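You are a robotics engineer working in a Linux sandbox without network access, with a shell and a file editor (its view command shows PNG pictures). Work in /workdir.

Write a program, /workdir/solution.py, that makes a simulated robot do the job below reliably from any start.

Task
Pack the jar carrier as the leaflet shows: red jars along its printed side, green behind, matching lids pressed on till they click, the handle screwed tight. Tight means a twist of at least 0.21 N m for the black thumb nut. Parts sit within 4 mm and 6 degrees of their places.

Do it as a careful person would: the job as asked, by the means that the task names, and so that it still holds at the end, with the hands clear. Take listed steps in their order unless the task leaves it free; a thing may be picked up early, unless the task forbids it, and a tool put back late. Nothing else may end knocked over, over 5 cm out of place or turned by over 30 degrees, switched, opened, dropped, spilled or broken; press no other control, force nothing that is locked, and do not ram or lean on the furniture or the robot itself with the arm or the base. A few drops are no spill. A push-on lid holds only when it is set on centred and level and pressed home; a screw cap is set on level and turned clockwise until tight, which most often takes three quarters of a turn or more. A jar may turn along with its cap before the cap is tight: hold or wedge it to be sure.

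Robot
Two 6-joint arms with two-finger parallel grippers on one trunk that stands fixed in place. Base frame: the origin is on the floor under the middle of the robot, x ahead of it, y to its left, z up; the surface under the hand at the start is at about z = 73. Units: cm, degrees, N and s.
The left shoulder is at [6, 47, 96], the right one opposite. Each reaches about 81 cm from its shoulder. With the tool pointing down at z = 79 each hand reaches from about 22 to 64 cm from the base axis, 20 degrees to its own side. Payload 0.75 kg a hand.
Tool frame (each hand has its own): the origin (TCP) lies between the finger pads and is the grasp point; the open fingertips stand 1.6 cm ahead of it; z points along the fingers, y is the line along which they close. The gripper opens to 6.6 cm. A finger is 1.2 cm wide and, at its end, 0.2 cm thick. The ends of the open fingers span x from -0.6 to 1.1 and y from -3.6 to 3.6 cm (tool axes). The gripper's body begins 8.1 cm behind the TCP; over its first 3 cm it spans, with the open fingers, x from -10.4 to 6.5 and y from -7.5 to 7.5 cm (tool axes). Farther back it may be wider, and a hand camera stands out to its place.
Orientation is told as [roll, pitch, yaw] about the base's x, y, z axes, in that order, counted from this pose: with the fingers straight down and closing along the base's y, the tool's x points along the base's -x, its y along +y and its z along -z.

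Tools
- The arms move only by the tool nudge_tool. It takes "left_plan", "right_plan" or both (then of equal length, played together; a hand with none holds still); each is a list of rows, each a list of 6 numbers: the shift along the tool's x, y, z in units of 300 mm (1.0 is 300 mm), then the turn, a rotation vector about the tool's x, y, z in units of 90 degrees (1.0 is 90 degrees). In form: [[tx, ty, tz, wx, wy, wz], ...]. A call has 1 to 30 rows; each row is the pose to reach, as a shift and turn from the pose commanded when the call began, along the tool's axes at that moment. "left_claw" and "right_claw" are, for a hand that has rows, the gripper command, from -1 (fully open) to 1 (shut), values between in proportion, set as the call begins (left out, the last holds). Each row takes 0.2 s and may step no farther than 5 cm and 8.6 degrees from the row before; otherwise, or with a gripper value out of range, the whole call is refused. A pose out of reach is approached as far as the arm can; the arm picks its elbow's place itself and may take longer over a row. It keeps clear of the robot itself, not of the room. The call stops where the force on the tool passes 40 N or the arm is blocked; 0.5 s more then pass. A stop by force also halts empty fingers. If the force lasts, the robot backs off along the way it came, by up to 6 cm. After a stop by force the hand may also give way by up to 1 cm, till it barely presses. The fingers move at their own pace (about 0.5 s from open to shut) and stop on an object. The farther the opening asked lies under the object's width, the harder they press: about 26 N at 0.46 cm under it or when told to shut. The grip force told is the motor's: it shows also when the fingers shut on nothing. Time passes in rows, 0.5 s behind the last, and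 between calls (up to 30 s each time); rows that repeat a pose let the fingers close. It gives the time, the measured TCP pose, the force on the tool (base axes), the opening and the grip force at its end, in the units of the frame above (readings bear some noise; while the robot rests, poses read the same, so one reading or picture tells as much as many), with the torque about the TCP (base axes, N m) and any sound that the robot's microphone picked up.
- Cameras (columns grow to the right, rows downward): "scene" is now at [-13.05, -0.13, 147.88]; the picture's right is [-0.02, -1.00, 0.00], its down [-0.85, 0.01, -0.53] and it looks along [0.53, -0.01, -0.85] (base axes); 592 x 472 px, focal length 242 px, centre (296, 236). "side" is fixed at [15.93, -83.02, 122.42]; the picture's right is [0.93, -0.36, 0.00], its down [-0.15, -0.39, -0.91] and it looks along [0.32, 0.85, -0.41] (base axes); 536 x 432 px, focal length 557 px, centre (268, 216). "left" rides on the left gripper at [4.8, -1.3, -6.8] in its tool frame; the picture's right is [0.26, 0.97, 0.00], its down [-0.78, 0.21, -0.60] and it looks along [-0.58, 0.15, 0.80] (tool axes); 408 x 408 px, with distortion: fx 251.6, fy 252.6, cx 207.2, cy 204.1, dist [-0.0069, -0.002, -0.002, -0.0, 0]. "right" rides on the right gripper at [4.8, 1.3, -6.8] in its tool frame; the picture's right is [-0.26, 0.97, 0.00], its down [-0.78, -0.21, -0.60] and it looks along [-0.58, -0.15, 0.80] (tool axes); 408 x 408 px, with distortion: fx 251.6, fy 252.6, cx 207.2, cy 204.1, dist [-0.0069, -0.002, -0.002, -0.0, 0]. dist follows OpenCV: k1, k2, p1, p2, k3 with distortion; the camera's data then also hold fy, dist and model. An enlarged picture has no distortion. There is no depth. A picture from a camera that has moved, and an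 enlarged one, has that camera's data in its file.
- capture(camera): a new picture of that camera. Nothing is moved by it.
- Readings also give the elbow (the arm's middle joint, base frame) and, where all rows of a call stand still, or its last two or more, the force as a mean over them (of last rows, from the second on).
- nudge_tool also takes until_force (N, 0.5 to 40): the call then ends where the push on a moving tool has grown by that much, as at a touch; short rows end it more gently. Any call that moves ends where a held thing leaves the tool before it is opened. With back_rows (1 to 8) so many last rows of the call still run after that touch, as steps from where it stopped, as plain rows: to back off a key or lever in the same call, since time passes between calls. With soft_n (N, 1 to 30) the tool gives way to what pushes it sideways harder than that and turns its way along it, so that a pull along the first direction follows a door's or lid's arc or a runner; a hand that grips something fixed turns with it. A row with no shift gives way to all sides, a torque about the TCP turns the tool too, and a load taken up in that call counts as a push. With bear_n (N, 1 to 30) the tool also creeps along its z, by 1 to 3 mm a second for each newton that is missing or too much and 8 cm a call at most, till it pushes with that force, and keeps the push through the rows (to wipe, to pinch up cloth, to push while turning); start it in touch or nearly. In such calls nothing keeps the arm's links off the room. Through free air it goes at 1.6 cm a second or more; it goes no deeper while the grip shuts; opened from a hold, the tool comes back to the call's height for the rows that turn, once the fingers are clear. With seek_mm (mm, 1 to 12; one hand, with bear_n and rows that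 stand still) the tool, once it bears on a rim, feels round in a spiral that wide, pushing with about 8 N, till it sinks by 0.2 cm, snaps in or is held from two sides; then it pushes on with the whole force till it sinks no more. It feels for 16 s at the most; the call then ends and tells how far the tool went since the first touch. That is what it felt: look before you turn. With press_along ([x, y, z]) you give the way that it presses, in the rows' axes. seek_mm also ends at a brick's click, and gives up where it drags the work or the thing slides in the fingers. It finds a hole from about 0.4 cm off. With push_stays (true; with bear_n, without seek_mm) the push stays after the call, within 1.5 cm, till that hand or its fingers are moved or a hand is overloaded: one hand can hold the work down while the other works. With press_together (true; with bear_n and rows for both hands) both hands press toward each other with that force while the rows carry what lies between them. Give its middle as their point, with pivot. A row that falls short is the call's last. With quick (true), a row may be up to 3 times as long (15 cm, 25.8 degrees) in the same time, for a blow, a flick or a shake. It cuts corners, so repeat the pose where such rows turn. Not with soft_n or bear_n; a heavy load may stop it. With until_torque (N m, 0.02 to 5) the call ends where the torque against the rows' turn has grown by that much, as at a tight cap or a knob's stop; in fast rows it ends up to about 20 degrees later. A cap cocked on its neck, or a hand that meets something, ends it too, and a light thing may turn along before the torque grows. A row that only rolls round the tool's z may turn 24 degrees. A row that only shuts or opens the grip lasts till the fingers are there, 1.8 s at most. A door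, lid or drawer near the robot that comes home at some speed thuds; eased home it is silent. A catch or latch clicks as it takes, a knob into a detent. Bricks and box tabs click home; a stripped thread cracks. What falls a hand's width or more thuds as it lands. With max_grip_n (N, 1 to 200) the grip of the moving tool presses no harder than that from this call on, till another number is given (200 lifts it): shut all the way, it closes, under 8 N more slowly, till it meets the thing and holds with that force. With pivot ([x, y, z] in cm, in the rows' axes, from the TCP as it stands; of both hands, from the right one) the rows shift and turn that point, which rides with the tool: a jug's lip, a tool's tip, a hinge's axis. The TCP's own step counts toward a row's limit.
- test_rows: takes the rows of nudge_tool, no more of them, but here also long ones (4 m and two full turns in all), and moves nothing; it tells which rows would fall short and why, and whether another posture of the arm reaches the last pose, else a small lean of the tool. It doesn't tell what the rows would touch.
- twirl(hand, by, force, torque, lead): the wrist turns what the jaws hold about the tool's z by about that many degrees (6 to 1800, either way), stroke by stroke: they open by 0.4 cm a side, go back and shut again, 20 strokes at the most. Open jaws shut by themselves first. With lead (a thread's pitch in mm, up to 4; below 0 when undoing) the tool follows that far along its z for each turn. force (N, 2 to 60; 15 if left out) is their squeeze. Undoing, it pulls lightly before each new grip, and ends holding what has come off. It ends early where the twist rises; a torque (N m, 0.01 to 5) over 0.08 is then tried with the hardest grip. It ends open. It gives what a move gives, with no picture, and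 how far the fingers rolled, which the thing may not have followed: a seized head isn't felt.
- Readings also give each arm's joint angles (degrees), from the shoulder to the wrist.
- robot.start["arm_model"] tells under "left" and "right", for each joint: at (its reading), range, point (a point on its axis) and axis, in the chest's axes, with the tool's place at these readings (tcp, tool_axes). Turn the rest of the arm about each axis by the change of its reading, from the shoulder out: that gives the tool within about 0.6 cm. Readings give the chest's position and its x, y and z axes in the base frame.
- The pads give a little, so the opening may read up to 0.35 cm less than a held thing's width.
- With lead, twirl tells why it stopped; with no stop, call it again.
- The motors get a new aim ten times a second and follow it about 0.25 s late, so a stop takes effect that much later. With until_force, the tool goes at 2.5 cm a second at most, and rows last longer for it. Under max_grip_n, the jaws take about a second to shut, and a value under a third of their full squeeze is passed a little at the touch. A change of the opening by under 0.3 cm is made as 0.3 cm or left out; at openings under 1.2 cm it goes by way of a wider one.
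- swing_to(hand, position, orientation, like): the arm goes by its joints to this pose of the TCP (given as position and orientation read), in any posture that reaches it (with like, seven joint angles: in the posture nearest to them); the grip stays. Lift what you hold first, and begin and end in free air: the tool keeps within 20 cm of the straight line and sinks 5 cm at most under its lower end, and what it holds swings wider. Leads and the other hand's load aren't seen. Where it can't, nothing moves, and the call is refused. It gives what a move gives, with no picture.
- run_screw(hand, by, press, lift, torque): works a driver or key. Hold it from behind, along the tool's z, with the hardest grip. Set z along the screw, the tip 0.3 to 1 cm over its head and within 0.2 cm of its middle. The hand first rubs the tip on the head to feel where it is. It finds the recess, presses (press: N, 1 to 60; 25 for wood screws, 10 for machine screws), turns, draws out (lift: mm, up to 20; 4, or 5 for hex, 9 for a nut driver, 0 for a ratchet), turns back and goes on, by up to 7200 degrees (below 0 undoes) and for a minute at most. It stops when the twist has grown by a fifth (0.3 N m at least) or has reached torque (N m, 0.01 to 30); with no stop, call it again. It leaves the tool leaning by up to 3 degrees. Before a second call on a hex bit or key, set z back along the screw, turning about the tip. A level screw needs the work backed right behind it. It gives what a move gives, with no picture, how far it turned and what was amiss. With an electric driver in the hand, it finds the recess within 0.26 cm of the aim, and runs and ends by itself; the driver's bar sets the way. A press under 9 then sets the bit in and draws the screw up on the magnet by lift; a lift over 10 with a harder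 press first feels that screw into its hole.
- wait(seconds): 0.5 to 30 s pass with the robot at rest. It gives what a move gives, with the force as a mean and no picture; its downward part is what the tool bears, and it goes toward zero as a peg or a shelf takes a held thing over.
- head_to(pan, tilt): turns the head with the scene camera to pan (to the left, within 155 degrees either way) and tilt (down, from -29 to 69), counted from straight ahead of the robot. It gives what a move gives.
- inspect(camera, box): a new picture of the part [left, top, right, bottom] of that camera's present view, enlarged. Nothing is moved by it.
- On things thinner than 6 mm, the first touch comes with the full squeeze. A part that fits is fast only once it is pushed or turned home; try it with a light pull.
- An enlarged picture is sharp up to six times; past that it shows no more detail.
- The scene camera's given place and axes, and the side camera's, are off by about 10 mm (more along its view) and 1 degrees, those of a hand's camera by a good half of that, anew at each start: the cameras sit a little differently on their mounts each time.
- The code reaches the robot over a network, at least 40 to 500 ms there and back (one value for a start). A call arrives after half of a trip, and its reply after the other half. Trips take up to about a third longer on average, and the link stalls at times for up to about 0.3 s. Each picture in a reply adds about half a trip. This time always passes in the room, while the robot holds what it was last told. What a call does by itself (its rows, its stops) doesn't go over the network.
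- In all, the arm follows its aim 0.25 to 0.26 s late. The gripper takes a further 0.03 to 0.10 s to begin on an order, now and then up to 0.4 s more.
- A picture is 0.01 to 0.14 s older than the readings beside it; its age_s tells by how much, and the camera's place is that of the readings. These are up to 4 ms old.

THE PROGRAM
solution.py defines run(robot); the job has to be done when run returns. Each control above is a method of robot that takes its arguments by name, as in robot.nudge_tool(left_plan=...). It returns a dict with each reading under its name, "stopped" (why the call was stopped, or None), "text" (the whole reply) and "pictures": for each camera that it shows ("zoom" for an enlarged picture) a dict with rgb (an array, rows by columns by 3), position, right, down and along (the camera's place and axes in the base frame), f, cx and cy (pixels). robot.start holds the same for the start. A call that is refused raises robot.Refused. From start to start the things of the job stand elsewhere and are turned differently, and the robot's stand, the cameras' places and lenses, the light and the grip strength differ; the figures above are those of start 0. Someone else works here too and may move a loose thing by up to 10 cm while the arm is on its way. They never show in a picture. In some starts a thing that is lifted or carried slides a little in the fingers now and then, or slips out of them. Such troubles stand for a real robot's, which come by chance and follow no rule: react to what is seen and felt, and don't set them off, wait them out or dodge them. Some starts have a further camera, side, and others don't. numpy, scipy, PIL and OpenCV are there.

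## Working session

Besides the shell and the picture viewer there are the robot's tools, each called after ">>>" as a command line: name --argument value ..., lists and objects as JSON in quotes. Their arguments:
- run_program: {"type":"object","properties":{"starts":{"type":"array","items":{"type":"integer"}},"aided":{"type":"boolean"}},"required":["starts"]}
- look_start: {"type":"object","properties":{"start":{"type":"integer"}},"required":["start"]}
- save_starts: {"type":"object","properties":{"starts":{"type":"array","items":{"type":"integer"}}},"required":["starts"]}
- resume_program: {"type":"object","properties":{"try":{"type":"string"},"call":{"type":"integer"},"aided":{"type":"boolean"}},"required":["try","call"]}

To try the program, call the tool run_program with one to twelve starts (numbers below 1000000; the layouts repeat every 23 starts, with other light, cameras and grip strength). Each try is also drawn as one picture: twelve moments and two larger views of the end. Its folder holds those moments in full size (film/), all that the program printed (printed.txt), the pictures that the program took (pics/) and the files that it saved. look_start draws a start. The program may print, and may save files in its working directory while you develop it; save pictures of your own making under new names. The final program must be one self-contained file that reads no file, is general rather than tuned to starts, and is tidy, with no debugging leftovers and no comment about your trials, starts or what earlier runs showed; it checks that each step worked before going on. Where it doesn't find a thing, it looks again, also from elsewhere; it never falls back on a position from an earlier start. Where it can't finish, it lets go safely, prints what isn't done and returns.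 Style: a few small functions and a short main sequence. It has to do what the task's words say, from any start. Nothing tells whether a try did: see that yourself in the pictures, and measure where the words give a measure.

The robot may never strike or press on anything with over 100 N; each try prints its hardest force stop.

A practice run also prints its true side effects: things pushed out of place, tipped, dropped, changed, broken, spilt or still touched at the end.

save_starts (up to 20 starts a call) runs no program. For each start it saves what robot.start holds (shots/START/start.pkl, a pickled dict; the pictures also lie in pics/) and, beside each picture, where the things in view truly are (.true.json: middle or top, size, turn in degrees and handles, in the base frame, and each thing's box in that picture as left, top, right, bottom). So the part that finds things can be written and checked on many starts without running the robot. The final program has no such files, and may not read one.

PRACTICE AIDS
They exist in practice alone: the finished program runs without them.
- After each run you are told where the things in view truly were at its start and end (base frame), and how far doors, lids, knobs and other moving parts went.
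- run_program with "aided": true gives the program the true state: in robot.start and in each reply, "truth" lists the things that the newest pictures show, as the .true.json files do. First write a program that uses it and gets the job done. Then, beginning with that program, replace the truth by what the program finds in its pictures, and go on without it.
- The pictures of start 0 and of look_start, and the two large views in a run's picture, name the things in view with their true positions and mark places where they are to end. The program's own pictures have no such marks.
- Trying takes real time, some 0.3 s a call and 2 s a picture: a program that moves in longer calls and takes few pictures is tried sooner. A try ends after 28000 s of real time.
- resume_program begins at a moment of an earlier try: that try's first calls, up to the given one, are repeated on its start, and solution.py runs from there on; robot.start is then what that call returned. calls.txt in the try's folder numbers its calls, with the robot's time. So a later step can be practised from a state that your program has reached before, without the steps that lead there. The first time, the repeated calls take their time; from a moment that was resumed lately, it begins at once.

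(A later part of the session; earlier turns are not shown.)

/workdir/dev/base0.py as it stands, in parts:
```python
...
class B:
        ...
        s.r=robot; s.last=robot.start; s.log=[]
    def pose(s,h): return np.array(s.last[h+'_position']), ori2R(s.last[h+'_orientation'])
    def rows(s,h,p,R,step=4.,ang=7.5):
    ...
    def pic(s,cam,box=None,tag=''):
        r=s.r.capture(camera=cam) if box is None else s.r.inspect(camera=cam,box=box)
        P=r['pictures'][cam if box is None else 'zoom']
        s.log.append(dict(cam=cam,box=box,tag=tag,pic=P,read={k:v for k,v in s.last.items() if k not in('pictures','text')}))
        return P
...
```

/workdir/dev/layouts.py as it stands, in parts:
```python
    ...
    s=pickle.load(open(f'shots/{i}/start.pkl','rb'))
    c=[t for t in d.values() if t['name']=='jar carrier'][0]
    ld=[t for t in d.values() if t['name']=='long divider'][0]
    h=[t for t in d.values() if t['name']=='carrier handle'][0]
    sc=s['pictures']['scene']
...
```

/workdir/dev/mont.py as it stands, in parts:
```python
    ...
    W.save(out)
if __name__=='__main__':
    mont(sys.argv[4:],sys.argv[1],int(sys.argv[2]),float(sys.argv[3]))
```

View /tmp/a.png

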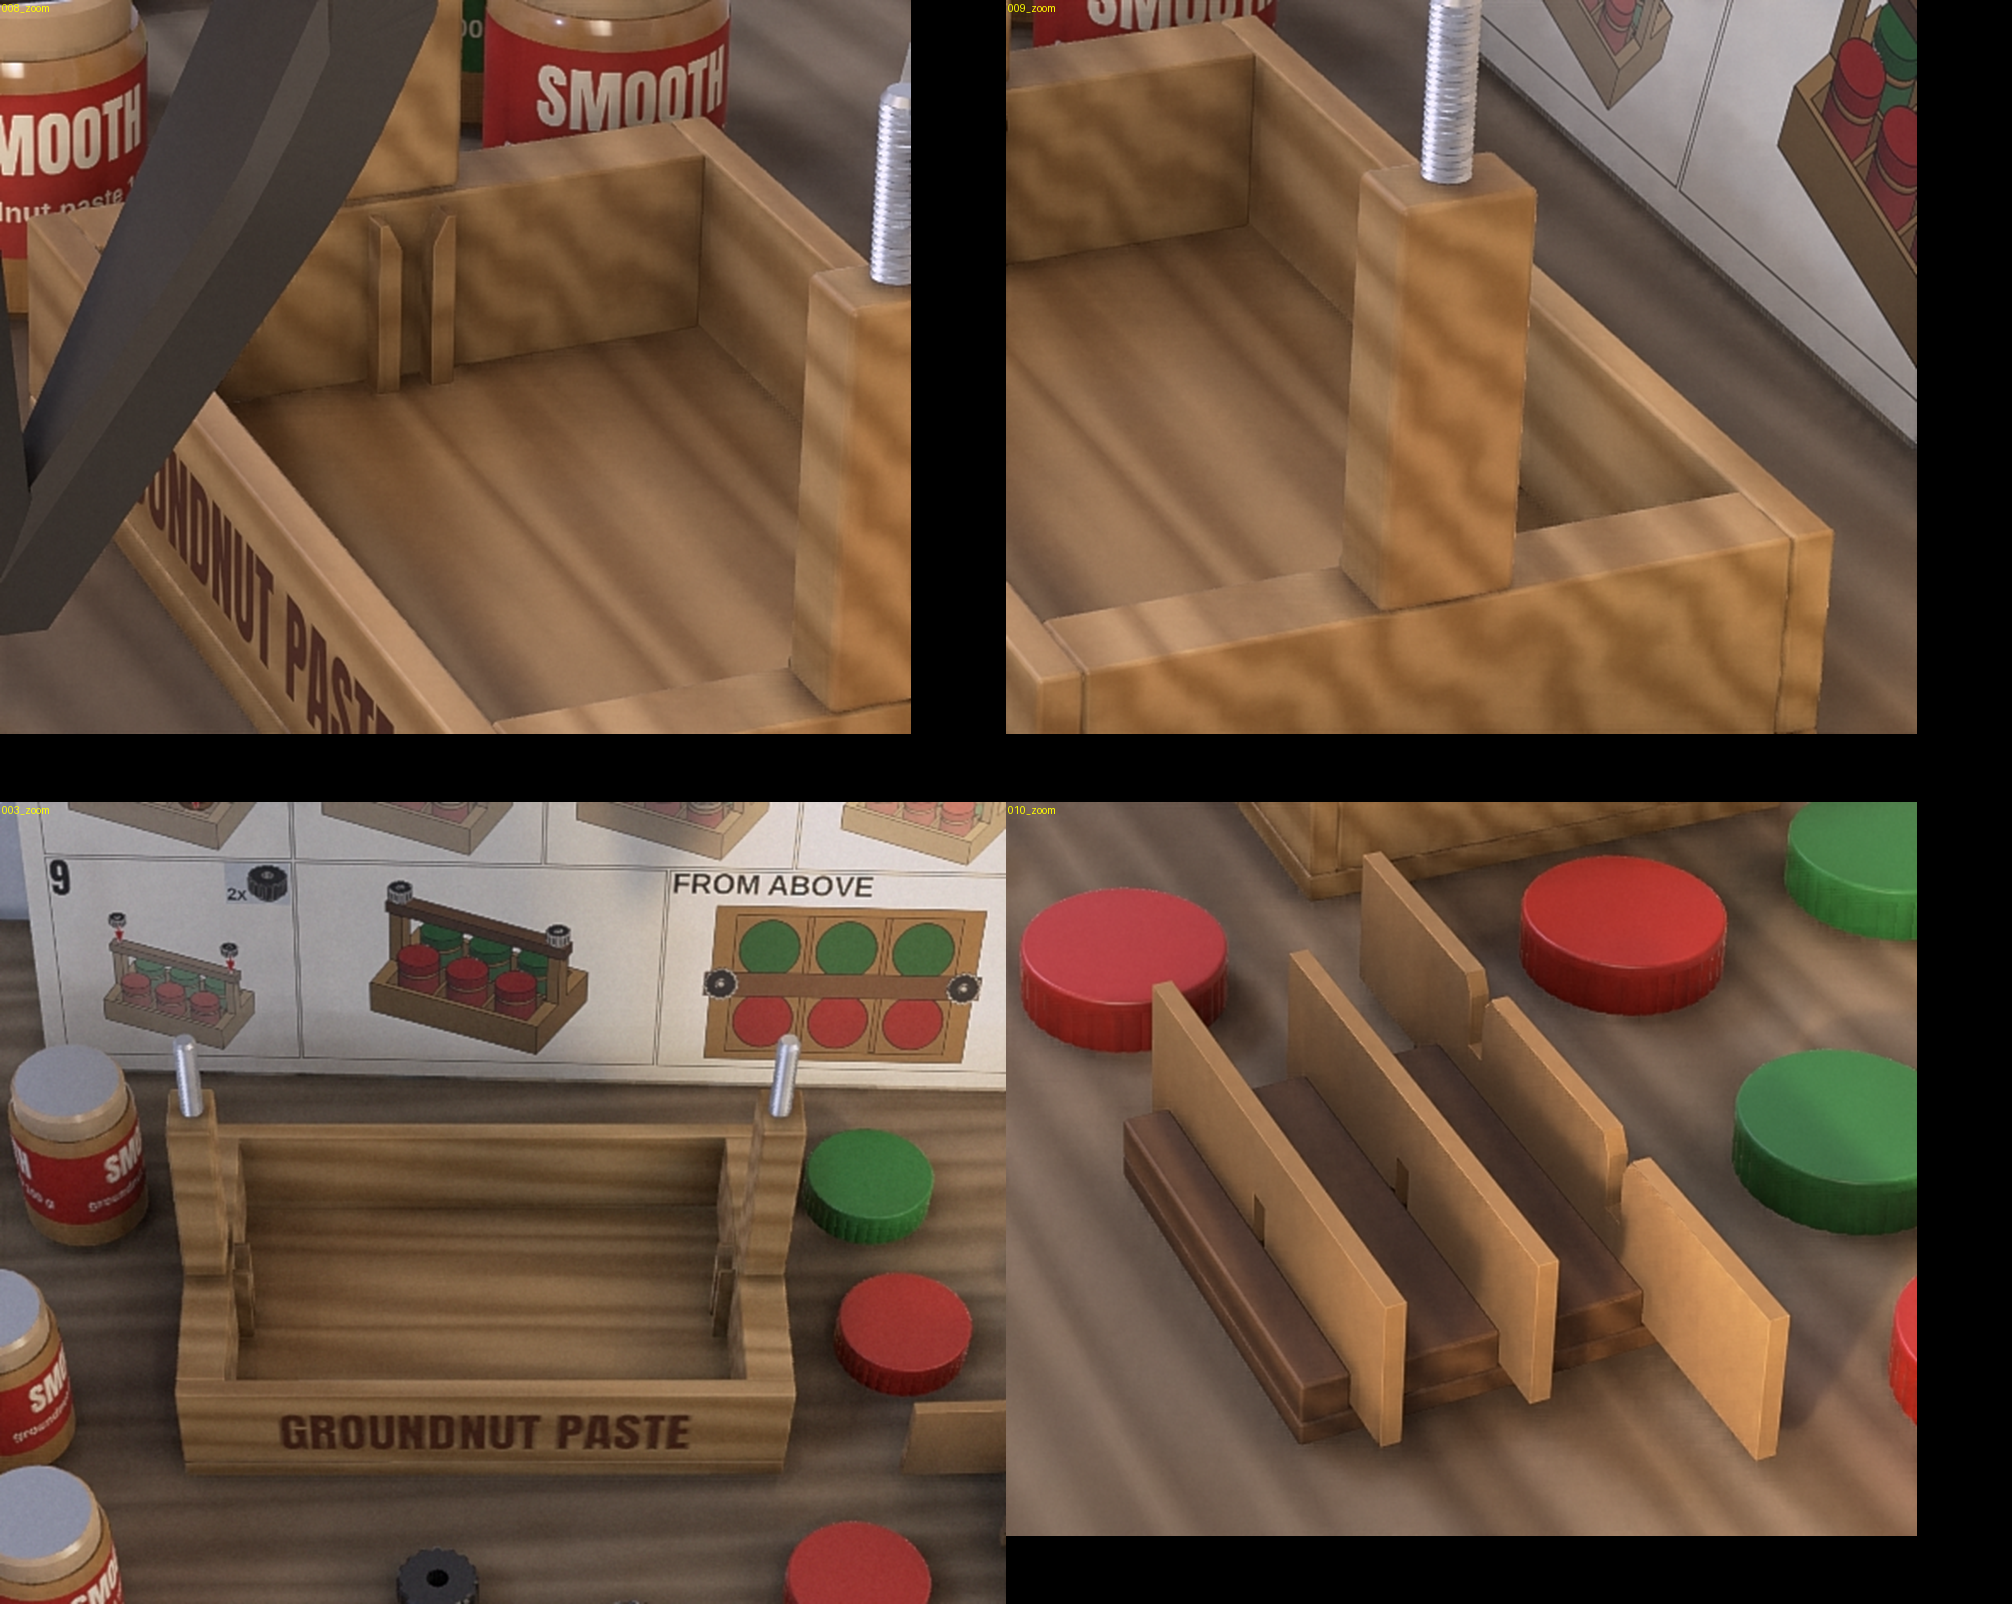

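```bash
cd /workdir; cat > dev/vis0.py <<'EOF'
import numpy as np, cv2, pickle
from scipy.spatial.transform import Rotation as Rot
from scipy.ndimage import map_coordinates
from scipy.optimize import least_squares
def T(p=(0,0,0),R=None,yaw=0):
    M=np.eye(4); M[:3,3]=p
    M[:3,:3]=Rot.from_euler('z',yaw,degrees=True).as_matrix() if R is None else R
    return M
def tw(x): return T(x[:3],Rot.from_rotvec(x[3:6]).as_matrix())
def untw(M): return np.r_[M[:3,3],Rot.from_matrix(M[:3,:3]).as_rotvec()]
inv=np.linalg.inv
def app(M,P): return np.asarray(P)@M[:3,:3].T+M[:3,3]
class View:
    def __init__(s,pic):
        s.f=pic['f']; s.c=np.array([pic['cx'],pic['cy']]); rgb=pic['rgb']
        if 'dist' in pic:
            K=np.array([[s.f,0,s.c[0]-.5],[0,pic['fy'],s.c[1]-.5],[0,0,1]]); K2=K.copy(); K2[1,1]=s.f
            m=cv2.initUndistortRectifyMap(K,np.array(pic['dist']),None,K2,rgb.shape[1::-1],cv2.CV_32FC1)
            rgb=cv2.remap(rgb,*m,cv2.INTER_CUBIC,borderMode=cv2.BORDER_REPLICATE)
        s.c=s.c-.5
        s.rgb=rgb
        s.told=T(pic['position'],Rot.from_matrix(np.array([pic['right'],pic['down'],pic['along']]).T).as_matrix())
        s.pose=s.told.copy()
        s.img=np.log(cv2.GaussianBlur(rgb.astype(np.float32),(0,0),.6)+25)
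        s.free=np.ones(rgb.shape[:2],bool); s.free[:3]=s.free[-3:]=False; s.free[:,:3]=s.free[:,-3:]=False
    def proj(s,P,pose=None):
        Q=app(inv(s.pose if pose is None else pose),P)
        return s.f*Q[...,:2]/np.maximum(Q[...,2:],1e-3)+s.c
    def ray(s,uv):
        uv=np.asarray(uv,float); d=np.concatenate([(uv-s.c)/s.f,np.ones(uv.shape[:-1]+(1,))],-1)
        return d@s.pose[:3,:3].T
    def hit(s,uv,z):
        d=s.ray(uv); return s.pose[:3,3]+d*((z-s.pose[2,3])/d[...,2:])
    def isfree(s,uv):
        h,w=s.free.shape; i=np.round(uv).astype(int)
        return s.free[np.clip(i[...,1],0,h-1),np.clip(i[...,0],0,w-1)]
def box(x0,x1,y0,y1,z0,z1): return ('b',np.array([min(x0,x1),min(y0,y1),z0]),np.array([max(x0,x1),max(y0,y1),z1]))
def cyl(x,y,r,z0,z1): return ('c',np.array([x-r,y-r,z0]),np.array([x+r,y+r,z1]))
def edges(solids,eye,counts=None,step=.6):
    P=[];D=[];N=[];k=0
    for kind,lo,hi in solids:
        if kind=='b':
            for a in range(3):
                n=max(1,int(round((hi[a]-lo[a])/step))) if counts is None else counts[k]; k+=1; N.append(n)
                b,c=(a+1)%3,(a+2)%3
                for u in (lo[b],hi[b]):
                    for v in (lo[c],hi[c]):
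                        p=np.zeros((n,3)); p[:,a]=lo[a]+(hi[a]-lo[a])*(np.arange(n)+.5)/n; p[:,b]=u; p[:,c]=v
                        P.append(p); D.append(np.tile(np.eye(3)[a],(n,1)))
        else:
            r=(hi[0]-lo[0])/2; c=(lo+hi)/2
            n=max(10,int(2*np.pi*r/step*1.5)) if counts is None else counts[k]; k+=1; N.append(n)
            a=np.arange(n)*2*np.pi/n
            for z in (lo[2],hi[2]):
                P.append(np.c_[c[0]+r*np.cos(a),c[1]+r*np.sin(a),np.full(n,z)]); D.append(np.c_[-np.sin(a),np.cos(a),0*a])
            e=eye[:2]-c[:2]; d=np.linalg.norm(e); h=np.arccos(min(1,r/max(d,1e-6))); a0=np.arctan2(e[1],e[0])
            n=max(1,int(round((hi[2]-lo[2])/step*1.5))) if counts is None else counts[k]; k+=1; N.append(n)
            for a in (a0+h,a0-h):
                P.append(np.c_[np.full(n,c[0]+r*np.cos(a)),np.full(n,c[1]+r*np.sin(a)),lo[2]+(hi[2]-lo[2])*(np.arange(n)+.5)/n]); D.append(np.tile([0,0,1.],(n,1)))
    return np.vstack(P),np.vstack(D),N
def hidden(solids,eye,P,eps=.02):
    d=eye-P; d=np.where(np.abs(d)<1e-9,1e-9,d); out=np.zeros(len(P),bool)
    for kind,lo,hi in solids:
        a=(lo+eps-P)/d; b=(hi-eps-P)/d
        t0=np.minimum(a,b); t1=np.maximum(a,b)
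        if kind=='c':
            r=(hi[0]-lo[0])/2-eps; q=P[:,:2]-(lo+hi)[:2]/2
            A=(d[:,:2]**2).sum(1); B=(q*d[:,:2]).sum(1); disc=B*B-A*((q*q).sum(1)-r*r); sq=np.sqrt(np.maximum(disc,0))
            t0[:,0]=t0[:,1]=(-B-sq)/A; t1[:,0]=t1[:,1]=(-B+sq)/A
        out|=np.maximum(t0.max(1),0)<np.minimum(t1.min(1),1)
    return out
def measure(v,uv,n,w,half=3,g0=.025):
    t=np.c_[n[:,1],-n[:,0]]; s=np.arange(-w-1.5,w+1.51,.5); a=np.linspace(-half,half,5)
    q=(uv[:,None,None]+n[:,None,None]*s[None,:,None,None]+t[:,None,None]*a[None,None,:,None]).astype(np.float32)
    prof=cv2.remap(v.img,q[...,0].reshape(len(uv),-1),q[...,1].reshape(len(uv),-1),cv2.INTER_LINEAR,borderMode=cv2.BORDER_REPLICATE).reshape(len(uv),len(s),5,3).mean(2)
    g=np.linalg.norm(prof[:,2:]-prof[:,:-2],axis=2); s=s[1:-1]
    pk=(g[:,1:-1]>=g[:,:-2])&(g[:,1:-1]>g[:,2:]); sc=np.where(pk,np.minimum(g[:,1:-1],.25)*np.exp(-.5*(s[1:-1]/w*1.3)**2),0)
    j=sc.argmax(1)+1; i=np.arange(len(uv)); a,b,c=g[i,j-1],g[i,j],g[i,j+1]
    off=s[j]+.25*(a-c)/np.minimum(a-2*b+c,-1e-6)
    return off,np.where((sc.max(1)>0)&(b>g0),np.minimum(b/.08,1),0)
def draw(v,uv,name=None,scale=2,col=(0,255,255),im=None):
    if im is None: im=cv2.resize(v.rgb,None,fx=scale,fy=scale,interpolation=cv2.INTER_CUBIC)
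    for p in uv: cv2.circle(im,tuple(np.round(((p+.5)*scale-.5)*16).astype(int)),14,col,-1,cv2.LINE_AA,4)
    if name: cv2.imwrite(name,im[...,::-1])
    return im
def orient_maps(v,sig):
    gx=cv2.Sobel(v.img,cv2.CV_32F,1,0)/8; gy=cv2.Sobel(v.img,cv2.CV_32F,0,1)/8; M=[]
    tot=np.sqrt((gx*gx+gy*gy).sum(2))+1e-4
    for k in range(12):
        a=k*np.pi/12; g=np.linalg.norm(gx*np.cos(a)+gy*np.sin(a),axis=2)
        e=np.tanh(g/.08)*(g/tot)**8*v.free; e=e.astype(np.float32)
        M.append(cv2.GaussianBlur(e,(0,0),sig)-cv2.GaussianBlur(e,(0,0),sig*3))
    return np.array(M)
EOF
cat > dev/calib0.py <<'EOF'
import sys; sys.path.insert(0,'dev')
from vis0 import *
import json
L=pickle.load(open('runs/004_start0/log.pkl','rb')); log=L['log']
truth=L['start']['truth']
S0=dict(HL=11.45,HW=7.15,fl=.6,H=4.4,sw=.8,ew=1.8,pw=1.1,ph=12.,sr=.3,sh=15.,lr=2.6,lh=1.5,jr=2.5,jz0=.2,jz1=5.1,nr=2.25,nz0=5.7,jh=6.8)
def shapes(p):
    g=type('o',(),p)
    C=[box(-g.HW,g.HW,-g.HL,g.HL,0,g.fl)]
    for s in(-1,1):
        C+=[box(s*g.HW,s*(g.HW-g.sw),-g.HL,g.HL,g.fl,g.H),box(-g.HW+g.sw,g.HW-g.sw,s*g.HL,s*(g.HL-g.ew),g.fl,g.H),
            box(-g.pw,g.pw,s*g.HL,s*(g.HL-g.ew),g.H,g.ph),cyl(0,s*(g.HL-g.ew/2),g.sr,g.ph,g.sh)]
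    return {'jar carrier':C,'lid':[cyl(0,0,g.lr,0,g.lh)],'jar':[cyl(0,0,g.jr,g.jz0,g.jz1),cyl(0,0,g.nr,g.nz0,g.jh)],
       'long divider':[box(-.25,.25,-9.55,9.55,0,3.6)],'short divider':[box(-.25,.25,-6.25,6.25,0,3.6)],'carrier handle':[box(-1.1,1.1,-12,12,0,1.6)]}
bodies=[]
for t in truth:
    n=t['name']; k='lid' if n.endswith('lid') else 'jar' if n.endswith('jar') else n
    bodies.append([k,T(t['centre'][:2]+[t['foot_top_z'][0]],yaw=t['yaw']+90)])
def mask(v,cam):
    if cam in('left','right'):
        m=np.zeros(v.free.shape,np.uint8)
        for poly in ([(0,232),(122,178),(133,200),(80,408),(0,408)],[(276,140),(408,160),(408,408),(385,408),(274,178)]):
            q=np.array(poly)
            if cam=='left': q=np.c_[405-q[:,0],q[:,1]]
            cv2.fillPoly(m,[q],1)
        v.free&=cv2.dilate(m,np.ones((17,17)))==0
def pts(v,p,bodies,counts=None,pose=None):
    pose=v.pose if pose is None else pose
    sh=shapes(p); P=[];D=[];N=[]
    for i,(k,M) in enumerate(bodies):
        a,b,n=edges(sh[k],app(inv(M),pose[:3,3]),None if counts is None else counts[i]); P.append(app(M,a)); D.append(b@M[:3,:3].T); N.append(n)
    return np.vstack(P),np.vstack(D),N
def visible(v,p,bodies):
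    P,D,N=pts(v,p,bodies); sh=shapes(p); ok=v.isfree(v.proj(P))&(app(inv(v.pose),P)[:,2]>2)
    for k,M in bodies:
        i=np.where(ok)[0]; ok[i]&=~hidden(sh[k],app(inv(M),v.pose[:3,3]),app(inv(M),P[i]))
    uv=v.proj(P); t=v.proj(P+D*.01)-uv; t/=np.linalg.norm(t,axis=1)[:,None]+1e-12
    return P,ok,uv,np.c_[-t[:,1],t[:,0]],N
def coarse(v,rng):
    P,ok,uv,n,_=visible(v,S0,bodies); P=P[ok]; n=n[ok]; M=orient_maps(v,2.); k=np.round(np.arctan2(n[:,1],n[:,0])/np.pi*12).astype(int)%12
    h,w=v.free.shape; best=(-1e9,None); st=2.5/v.f; g=np.arange(-rng,rng,st)
    Q=app(inv(v.pose),P)
    for rz in np.radians(np.arange(-6,6.1,1.)) if v.f<300 else np.radians([-1,0,1]):
        rv=np.array([[a,b,rz] for a in g for b in g]); Rs=Rot.from_rotvec(rv).as_matrix()
        q=np.einsum('nij,ki->nkj',Rs,Q[::2]); u=np.round(v.f*q[...,:2]/q[...,2:]+v.c).astype(int)
        sc=M[k[::2][None],np.clip(u[...,1],0,h-1),np.clip(u[...,0],0,w-1)].sum(1)
        if sc.max()>best[0]: best=(sc.max(),rv[sc.argmax()])
    v.pose=v.pose@tw(np.r_[0,0,0,best[1]])
def refine(v,ws):
    for w in ws:
        P,ok,uv,n,_=visible(v,S0,bodies); P=P[ok];uv=uv[ok];n=n[ok]; off,wt=measure(v,uv,n,w); tgt=(uv*n).sum(1)+off
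        f=lambda x: np.r_[wt*((v.proj(P,v.pose@tw(x))*n).sum(1)-tgt),x[:3]*.5]
        r=least_squares(f,np.zeros(6),loss='cauchy',f_scale=w/4); v.pose=v.pose@tw(r.x)
    return np.mean((np.abs(off)<.7)&(wt>0)),len(off)
if __name__=='__main__':
    V=[]
    for e in log:
        if e['tag']=='grip' or (e['cam']=='side' and e['box'][2]-e['box'][0]<100): continue
        v=View(e['pic']); v.e=e; mask(v,e['cam']); hand=e['cam'] in('left','right')
        if hand or not any(u.e['cam']==e['cam'] for u in V): coarse(v,np.radians(7 if hand else 2.))
        else: v.pose=[u for u in V if u.e['cam']==e['cam']][0].pose.copy()
        q=refine(v,[8,8,6,6,4,4,3,3,2,2]); V.append(v)
        d=untw(inv(v.told)@v.pose); print(e['cam'],np.round(q,2),np.round(d[:3],2),np.round(np.degrees(d[3:]),2))
    pickle.dump(V,open('/tmp/V.pkl','wb'))
    ims=[]
    for v in [V[0],V[4],V[7],V[14],V[20],V[21]]:
        P,ok,uv,n,_=visible(v,S0,bodies); ims.append(cv2.resize(draw(v,uv[ok])[:816,:1000],(660,660)))
    cv2.imwrite('/tmp/a.png',np.vstack([np.hstack(ims[:3]),np.hstack(ims[3:])])[...,::-1])
EOF
time python3 dev/calib0.py
```

```text
scene [5.700e-01 1.054e+03] [-0.59  1.18  1.09] [ 0.65  0.02 -0.79]
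scene [5.400e-01 1.214e+03] [-0.11  0.81  1.07] [ 0.45 -0.32 -0.61]
scene [7.20e-01 8.64e+02] [-0.48  1.49  1.2 ] [ 0.84 -0.03 -0.9 ]
scene [7.20e-01 2.14e+03] [-0.18  0.79  0.96] [ 0.45 -0.25 -0.69]
side [4.300e-01 1.175e+03] [-0.13  0.69  0.58] [ 0.28  0.34 -0.71]
side [  0.68 601.  ] [ 0.17 -0.27  0.1 ] [-0.19  0.14 -0.4 ]
right [7.50e-01 8.87e+02] [ 0.13 -0.07 -0.77] [ 1.42 -1.08  1.9 ]
right [  0.68 672.  ] [ 0.33  0.01 -0.75] [ 1.56 -1.46  1.81]
right [7.20e-01 7.29e+02] [ 0.18  0.12 -0.67] [ 1.37 -1.7   1.35]
right [  0.7 629. ] [ 0.48  0.03 -0.53] [ 0.66 -2.56  1.  ]
right [5.600e-01 1.261e+03] [ 0.27  0.66 -0.58] [ 2.78 -0.45  2.45]
right [  0.65 567.  ] [-0.2   0.12 -0.49] [ 2.22 -0.96  2.24]
right [6.70e-01 8.01e+02] [ 0.09 -0.45 -0.93] [ 0.76 -0.45  2.72]
right [  0.71 575.  ] [ 0.31 -0.29 -0.42] [ 0.55 -2.41  0.91]
right [5.20e-01 5.73e+02] [-0.41  0.02 -0.38] [ 2.93 -1.29  3.44]
right [7.40e-01 9.33e+02] [ 0.27 -0.13 -0.81] [ 1.24 -1.21  1.84]
right [6.6e-01 8.5e+02] [ 0.14 -0.12 -0.82] [ 1.33 -1.43  1.91]
right [7.60e-01 8.91e+02] [ 0.12 -0.03 -0.8 ] [ 1.45 -1.06  1.95]
left [6.600e-01 1.034e+03] [ 0.31  0.26 -0.36] [ 0.75  1.64 -3.68]
left [6.70e-01 8.03e+02] [ 0.52  0.39 -0.35] [ 1.09  1.28 -3.81]
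left [6.00e-01 7.82e+02] [ 0.27  0.3  -0.25] [ 1.15  1.93 -3.09]
left [6.30e-01 7.03e+02] [-0.19  0.23 -0.27] [ 0.96  2.83 -2.64]
left [6.500e-01 1.191e+03] [ 0.58  0.02 -0.52] [-0.23  1.02 -3.76]
left [  0.64 632.  ] [ 0.2   0.03 -0.39] [ 0.39  2.2  -3.65]
left [  0.72 694.  ] [ 0.53 -0.08 -0.54] [-0.45  1.66 -4.19]
left [  0.67 622.  ] [ 0.26 -0.29 -0.16] [ 0.3   2.6  -2.98]
left [6.00e-01 7.27e+02] [ 0.79 -0.1  -0.14] [ 0.98  2.59 -5.02]
left [6.300e-01 1.048e+03] [ 0.19  0.45 -0.46] [ 1.03  1.75 -3.81]
left [6.00e-01 8.41e+02] [ 0.27  0.22 -0.56] [ 0.9   2.26 -4.04]
left [6.600e-01 1.038e+03] [ 0.2   0.14 -0.37] [ 0.56  1.71 -3.57]
real	0m15.444s
user	0m15.503s
sys	0m0.563s
```

View /tmp/a.png

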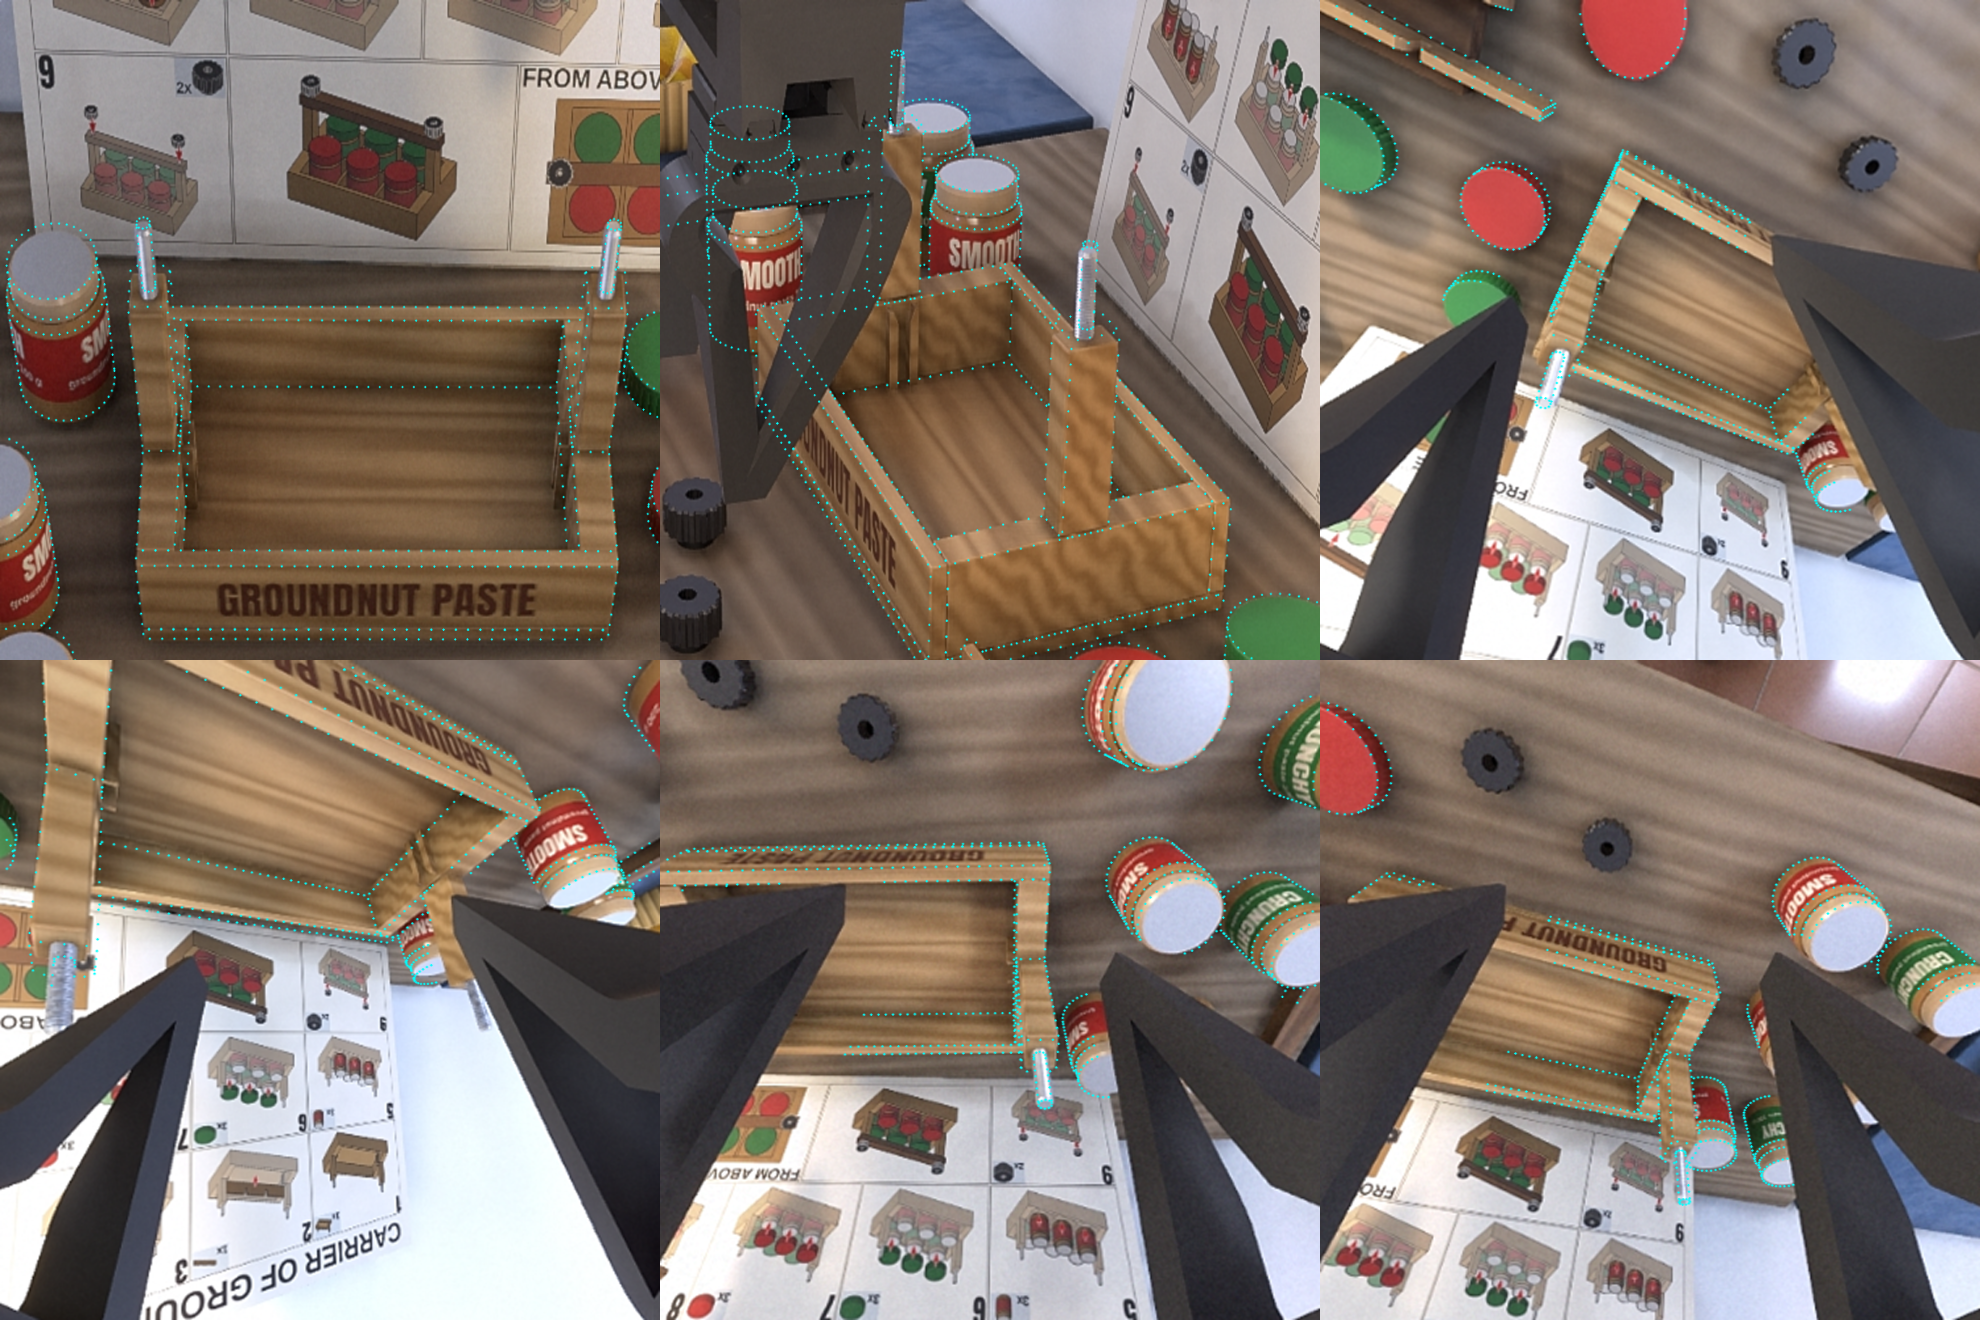

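```bash
cd /workdir; cat > dev/calib1.py <<'EOF'
import sys; sys.path.insert(0,'dev')
import calib0 as c
from calib0 import *
np.set_printoptions(suppress=True,linewidth=200)
V=pickle.load(open('/tmp/V.pkl','rb'))
S0.update(ph=11.7,tr=1.3,tz0=.5,tz1=1.7,hr=.33,ur=.8,la0=1.,la1=4.4,fr=2.15,nh=6.6,dl=9.55,ds=6.25,dh=3.6,dt=.25,ribg=.35,ribo=.65,ribp=.5,ribh=3.7)
old=c.shapes
def shapes2(p):
    g=type('o',(),p); s=old(p)
    s['nut']=[cyl(0,0,g.tr,g.tz0,g.tz1),cyl(0,0,g.ur,0,g.tz0),cyl(0,0,g.hr,g.tz1-.001,g.tz1)]
    s['jar']=[cyl(0,0,g.jr,g.jz0,g.la0),cyl(0,0,g.jr,g.la0,g.la1),cyl(0,0,g.jr,g.la1,g.jz1),cyl(0,0,g.nr,g.nz0,g.nh),cyl(0,0,g.fr,g.jh-.001,g.jh)]
    s['long divider']=[box(-g.dt,g.dt,-g.dl,g.dl,0,g.dh)]; s['short divider']=[box(-g.dt,g.dt,-g.ds,g.ds,0,g.dh)]
    for a in(-1,1):
        for b in(-1,1): s['jar carrier'].append(box(a*g.ribg,a*g.ribo,b*(g.HL-g.ew),b*(g.HL-g.ew-g.ribp),g.fl,g.ribh))
    return s
c.shapes=shapes2
from scipy import ndimage
v=V[8]
for uv in [(223,13),(299,52)]:
    bodies.append(['nut',T(np.r_[v.hit(np.array(uv),74.7)[:2],73])])
B0=[b[1].copy() for b in bodies]; keys=list(S0)
grp=[]; 
for v in V: grp.append(v.e['cam'] if v.e['cam'] in('scene','side') else len(grp))
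G=list(dict.fromkeys(grp))
for g in G:
    m=[v for v,h in zip(V,grp) if h==g]
    for v in m: v.pose=m[-1].pose.copy() if g=='scene' else m[0].pose.copy()
nb=len(bodies); ns=len(keys); p0=dict(S0)
for it,w in enumerate([6,5,4,3,3,2,2,2,1.5,1.5,1.5]):
    n=ns+3*nb+6*len(G); H=np.zeros((n,n)); b=np.zeros(n); tot=[]
    for v,g in zip(V,grp):
        P,ok,uv,nn,N=visible(v,S0,bodies); off,wt=measure(v,uv[ok],nn[ok],w*(2 if v.f>1000 else 1)); nn=nn[ok]
        f=lambda P,pose=None:(v.proj(P[ok],pose)*nn).sum(1); r0=f(P); J=np.zeros((len(r0),n))
        for i,k in enumerate(keys):
            q=dict(S0); q[k]+=1e-3; J[:,i]=(f(pts(v,q,bodies,N)[0])-r0)/1e-3
        own=np.concatenate([np.full(len(edges(shapes2(S0)[k],app(inv(M),v.pose[:3,3]),N[i])[0]),i) for i,(k,M) in enumerate(bodies)])
        cen=np.array([M[:3,3] for k,M in bodies])[own]
        for j,dP in enumerate([np.array([1,0,0.]),np.array([0,1.,0]),np.cross([0,0,1],P-cen)]):
            d=(f(P+dP*1e-4)-r0)/1e-4; J[np.arange(len(d)),ns+3*own[ok]+j]=d
        for j in range(6): J[:,ns+3*nb+6*G.index(g)+j]=(f(P,v.pose@tw(np.eye(6)[j]*1e-5))-r0)/1e-5
        sc=2 if v.f>1000 else 1
        W=wt/(1+(off/(w/4*sc))**2)/sc**2/.5**2/5; H+=J.T@(J*W[:,None]); b+=J.T@(W*off); tot.append(np.mean(np.abs(off[wt>0])<.5))
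    for i,k in enumerate(keys): H[i,i]+=1/.3**2; b[i]+=(p0[k]-S0[k])/.3**2
    for i,(k,M) in enumerate(bodies):
        d=np.r_[B0[i][:2,3]-M[:2,3],untw(inv(M)@B0[i])[5]]; s=np.array([.03,.03,.005]) if k!='nut' else np.array([1,1,.001])
        if k in('lid','jar'): s[2]=.001
        j=ns+3*i+np.arange(3); H[j,j]+=1/s**2; b[j]+=d/s**2
    x=np.linalg.solve(H,b)
    for i,k in enumerate(keys): S0[k]+=x[i]
    for i,bd in enumerate(bodies):
        d=x[ns+3*i:][:3]; bd[1]=T([d[0],d[1],0])@bd[1]@tw([0,0,0,0,0,d[2]])
    for v,g in zip(V,grp): v.pose=v.pose@tw(x[ns+3*nb+6*G.index(g):][:6])
print(np.round(tot,2)); print({k:round(float(x),3) for k,x in S0.items()})
for (k,M),M0 in zip(bodies,B0): print(k,np.round(M[:2,3],2),np.round(M[:2,3]-M0[:2,3],2),round(np.degrees(untw(inv(M0)@M)[5]),2),end='; ')
print()
for v in V:
    d=untw(inv(v.told)@v.pose); print(v.e['cam'],np.round(d[:3],2),np.round(np.degrees(d[3:]),2))
pickle.dump(V,open('/tmp/V1.pkl','wb'))
ims=[]
for v in [V[4],V[8],V[20]]:
    P,ok,uv,n,_=visible(v,S0,bodies); ims.append(cv2.resize(draw(v,uv[ok])[:816,:816],(660,660)))
cv2.imwrite('/tmp/a.png',np.hstack(ims)[...,::-1])
EOF
time python3 dev/calib1.py
```

```text
[0.69 0.73 0.71 0.75 0.45 0.64 0.72 0.71 0.69 0.75 0.51 0.71 0.7  0.7  0.48 0.74 0.69 0.74 0.7  0.73 0.75 0.73 0.7  0.75 0.7  0.74 0.54 0.71 0.77 0.72]
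{'HL': 11.455, 'HW': 7.147, 'fl': 0.643, 'H': 4.498, 'sw': 0.802, 'ew': 1.789, 'pw': 1.114, 'ph': 11.783, 'sr': 0.39, 'sh': 14.813, 'lr': 2.598, 'lh': 1.394, 'jr': 2.515, 'jz0': 0.317, 'jz1': 5.021, 'nr': 2.22, 'nz0': 5.688, 'jh': 6.55, 'tr': 1.462, 'tz0': 0.634, 'tz1': 1.807, 'hr': 0.331, 'ur': 0.986, 'la0': 1.489, 'la1': 4.621, 'fr': 2.222, 'nh': 6.545, 'dl': 9.537, 'ds': 6.226, 'dh': 3.536, 'dt': 0.263, 'ribg': 0.314, 'ribo': 0.336, 'ribp': 0.587, 'ribh': 3.749}
jar carrier [54.01 -1.  ] [0.01 0.  ] -0.03; long divider [ 46.91 -26.4 ] [0.01 0.  ] -0.12; short divider [ 39.92 -26.61] [ 0.02 -0.01] -0.15; short divider [ 43.42 -26.5 ] [0.02 0.  ] -0.15; jar [39.68 14.72] [-0.02  0.02] -0.0; jar [49.11 17.33] [0.01 0.03] 0.0; jar [61.17 15.29] [-0.03 -0.01] -0.0; jar [41.89 25.01] [-0.01  0.01] -0.0; jar [51.5  25.41] [-0.    0.01] -0.0; jar [61.69 22.99] [-0.01 -0.01] -0.0; carrier handle [55.6  31.68] [ 0.   -0.02] -0.3; lid [ 53.42 -17.61] [ 0.02 -0.01] -0.0; lid [ 40.83 -14.65] [0.03 0.05] -0.0; lid [ 53.67 -35.22] [-0.03 -0.02] -0.0; lid [ 61.6 -17. ] [0. 0.] 0.0; lid [ 54.28 -27.23] [-0.02 -0.03] -0.0; nut [38.07 -6.22] [0.07 0.03] -0.0; nut [40.51  0.79] [0.17 0.17] 0.0; 
scene [-0.47  1.13  1.06] [ 0.66 -0.09 -0.66]
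scene [-0.47  1.13  1.06] [ 0.66 -0.09 -0.66]
scene [-0.47  1.13  1.06] [ 0.66 -0.09 -0.66]
scene [-0.47  1.13  1.06] [ 0.66 -0.09 -0.66]
side [ 0.16 -0.    0.2 ] [-0.05  0.17 -0.37]
side [ 0.16 -0.    0.2 ] [-0.05  0.17 -0.37]
right [ 0.1  -0.13 -0.75] [ 1.3  -1.08  2.02]
right [ 0.1  -0.12 -0.77] [ 1.3  -1.09  2.01]
right [ 0.11  0.04 -0.67] [ 1.14 -1.61  1.56]
right [ 0.22  0.03 -0.53] [ 0.58 -2.08  1.23]
right [ 0.21 -0.03 -0.79] [ 1.41 -0.31  2.51]
right [ 0.07 -0.21 -0.76] [ 1.31 -1.27  1.99]
right [ 0.11 -0.33 -0.95] [ 0.95 -0.49  2.6 ]
right [ 0.16 -0.16 -0.46] [ 0.64 -2.18  1.22]
right [-0.28  0.03 -0.51] [ 2.57 -1.39  2.97]
right [ 0.15 -0.15 -0.78] [ 1.23 -1.07  2.03]
right [ 0.09 -0.1  -0.85] [ 1.3  -1.29  2.12]
right [ 0.1  -0.1  -0.78] [ 1.3  -1.07  2.03]
left [ 0.28 -0.09 -0.39] [ 0.15  1.65 -3.54]
left [ 0.3  -0.04 -0.38] [ 0.21  1.69 -3.51]
left [ 0.24  0.07 -0.31] [ 0.62  1.93 -3.26]
left [ 0.14  0.1  -0.23] [ 0.7   2.32 -2.9 ]
left [ 0.32 -0.19 -0.48] [-0.6   1.48 -3.39]
left [ 0.25 -0.11 -0.39] [ 0.1   2.15 -3.62]
left [ 0.33 -0.1  -0.57] [-0.56  1.93 -3.74]
left [ 0.3  -0.1  -0.18] [ 0.55  2.54 -3.06]
left [ 0.66  0.1  -0.17] [ 1.13  2.73 -4.72]
left [ 0.17 -0.06 -0.4 ] [ 0.26  1.79 -3.72]
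left [ 0.29 -0.11 -0.43] [ 0.21  2.26 -3.9 ]
left [ 0.25 -0.08 -0.39] [ 0.17  1.64 -3.54]
real	1m40.489s
user	2m9.453s
sys	0m0.480s
```

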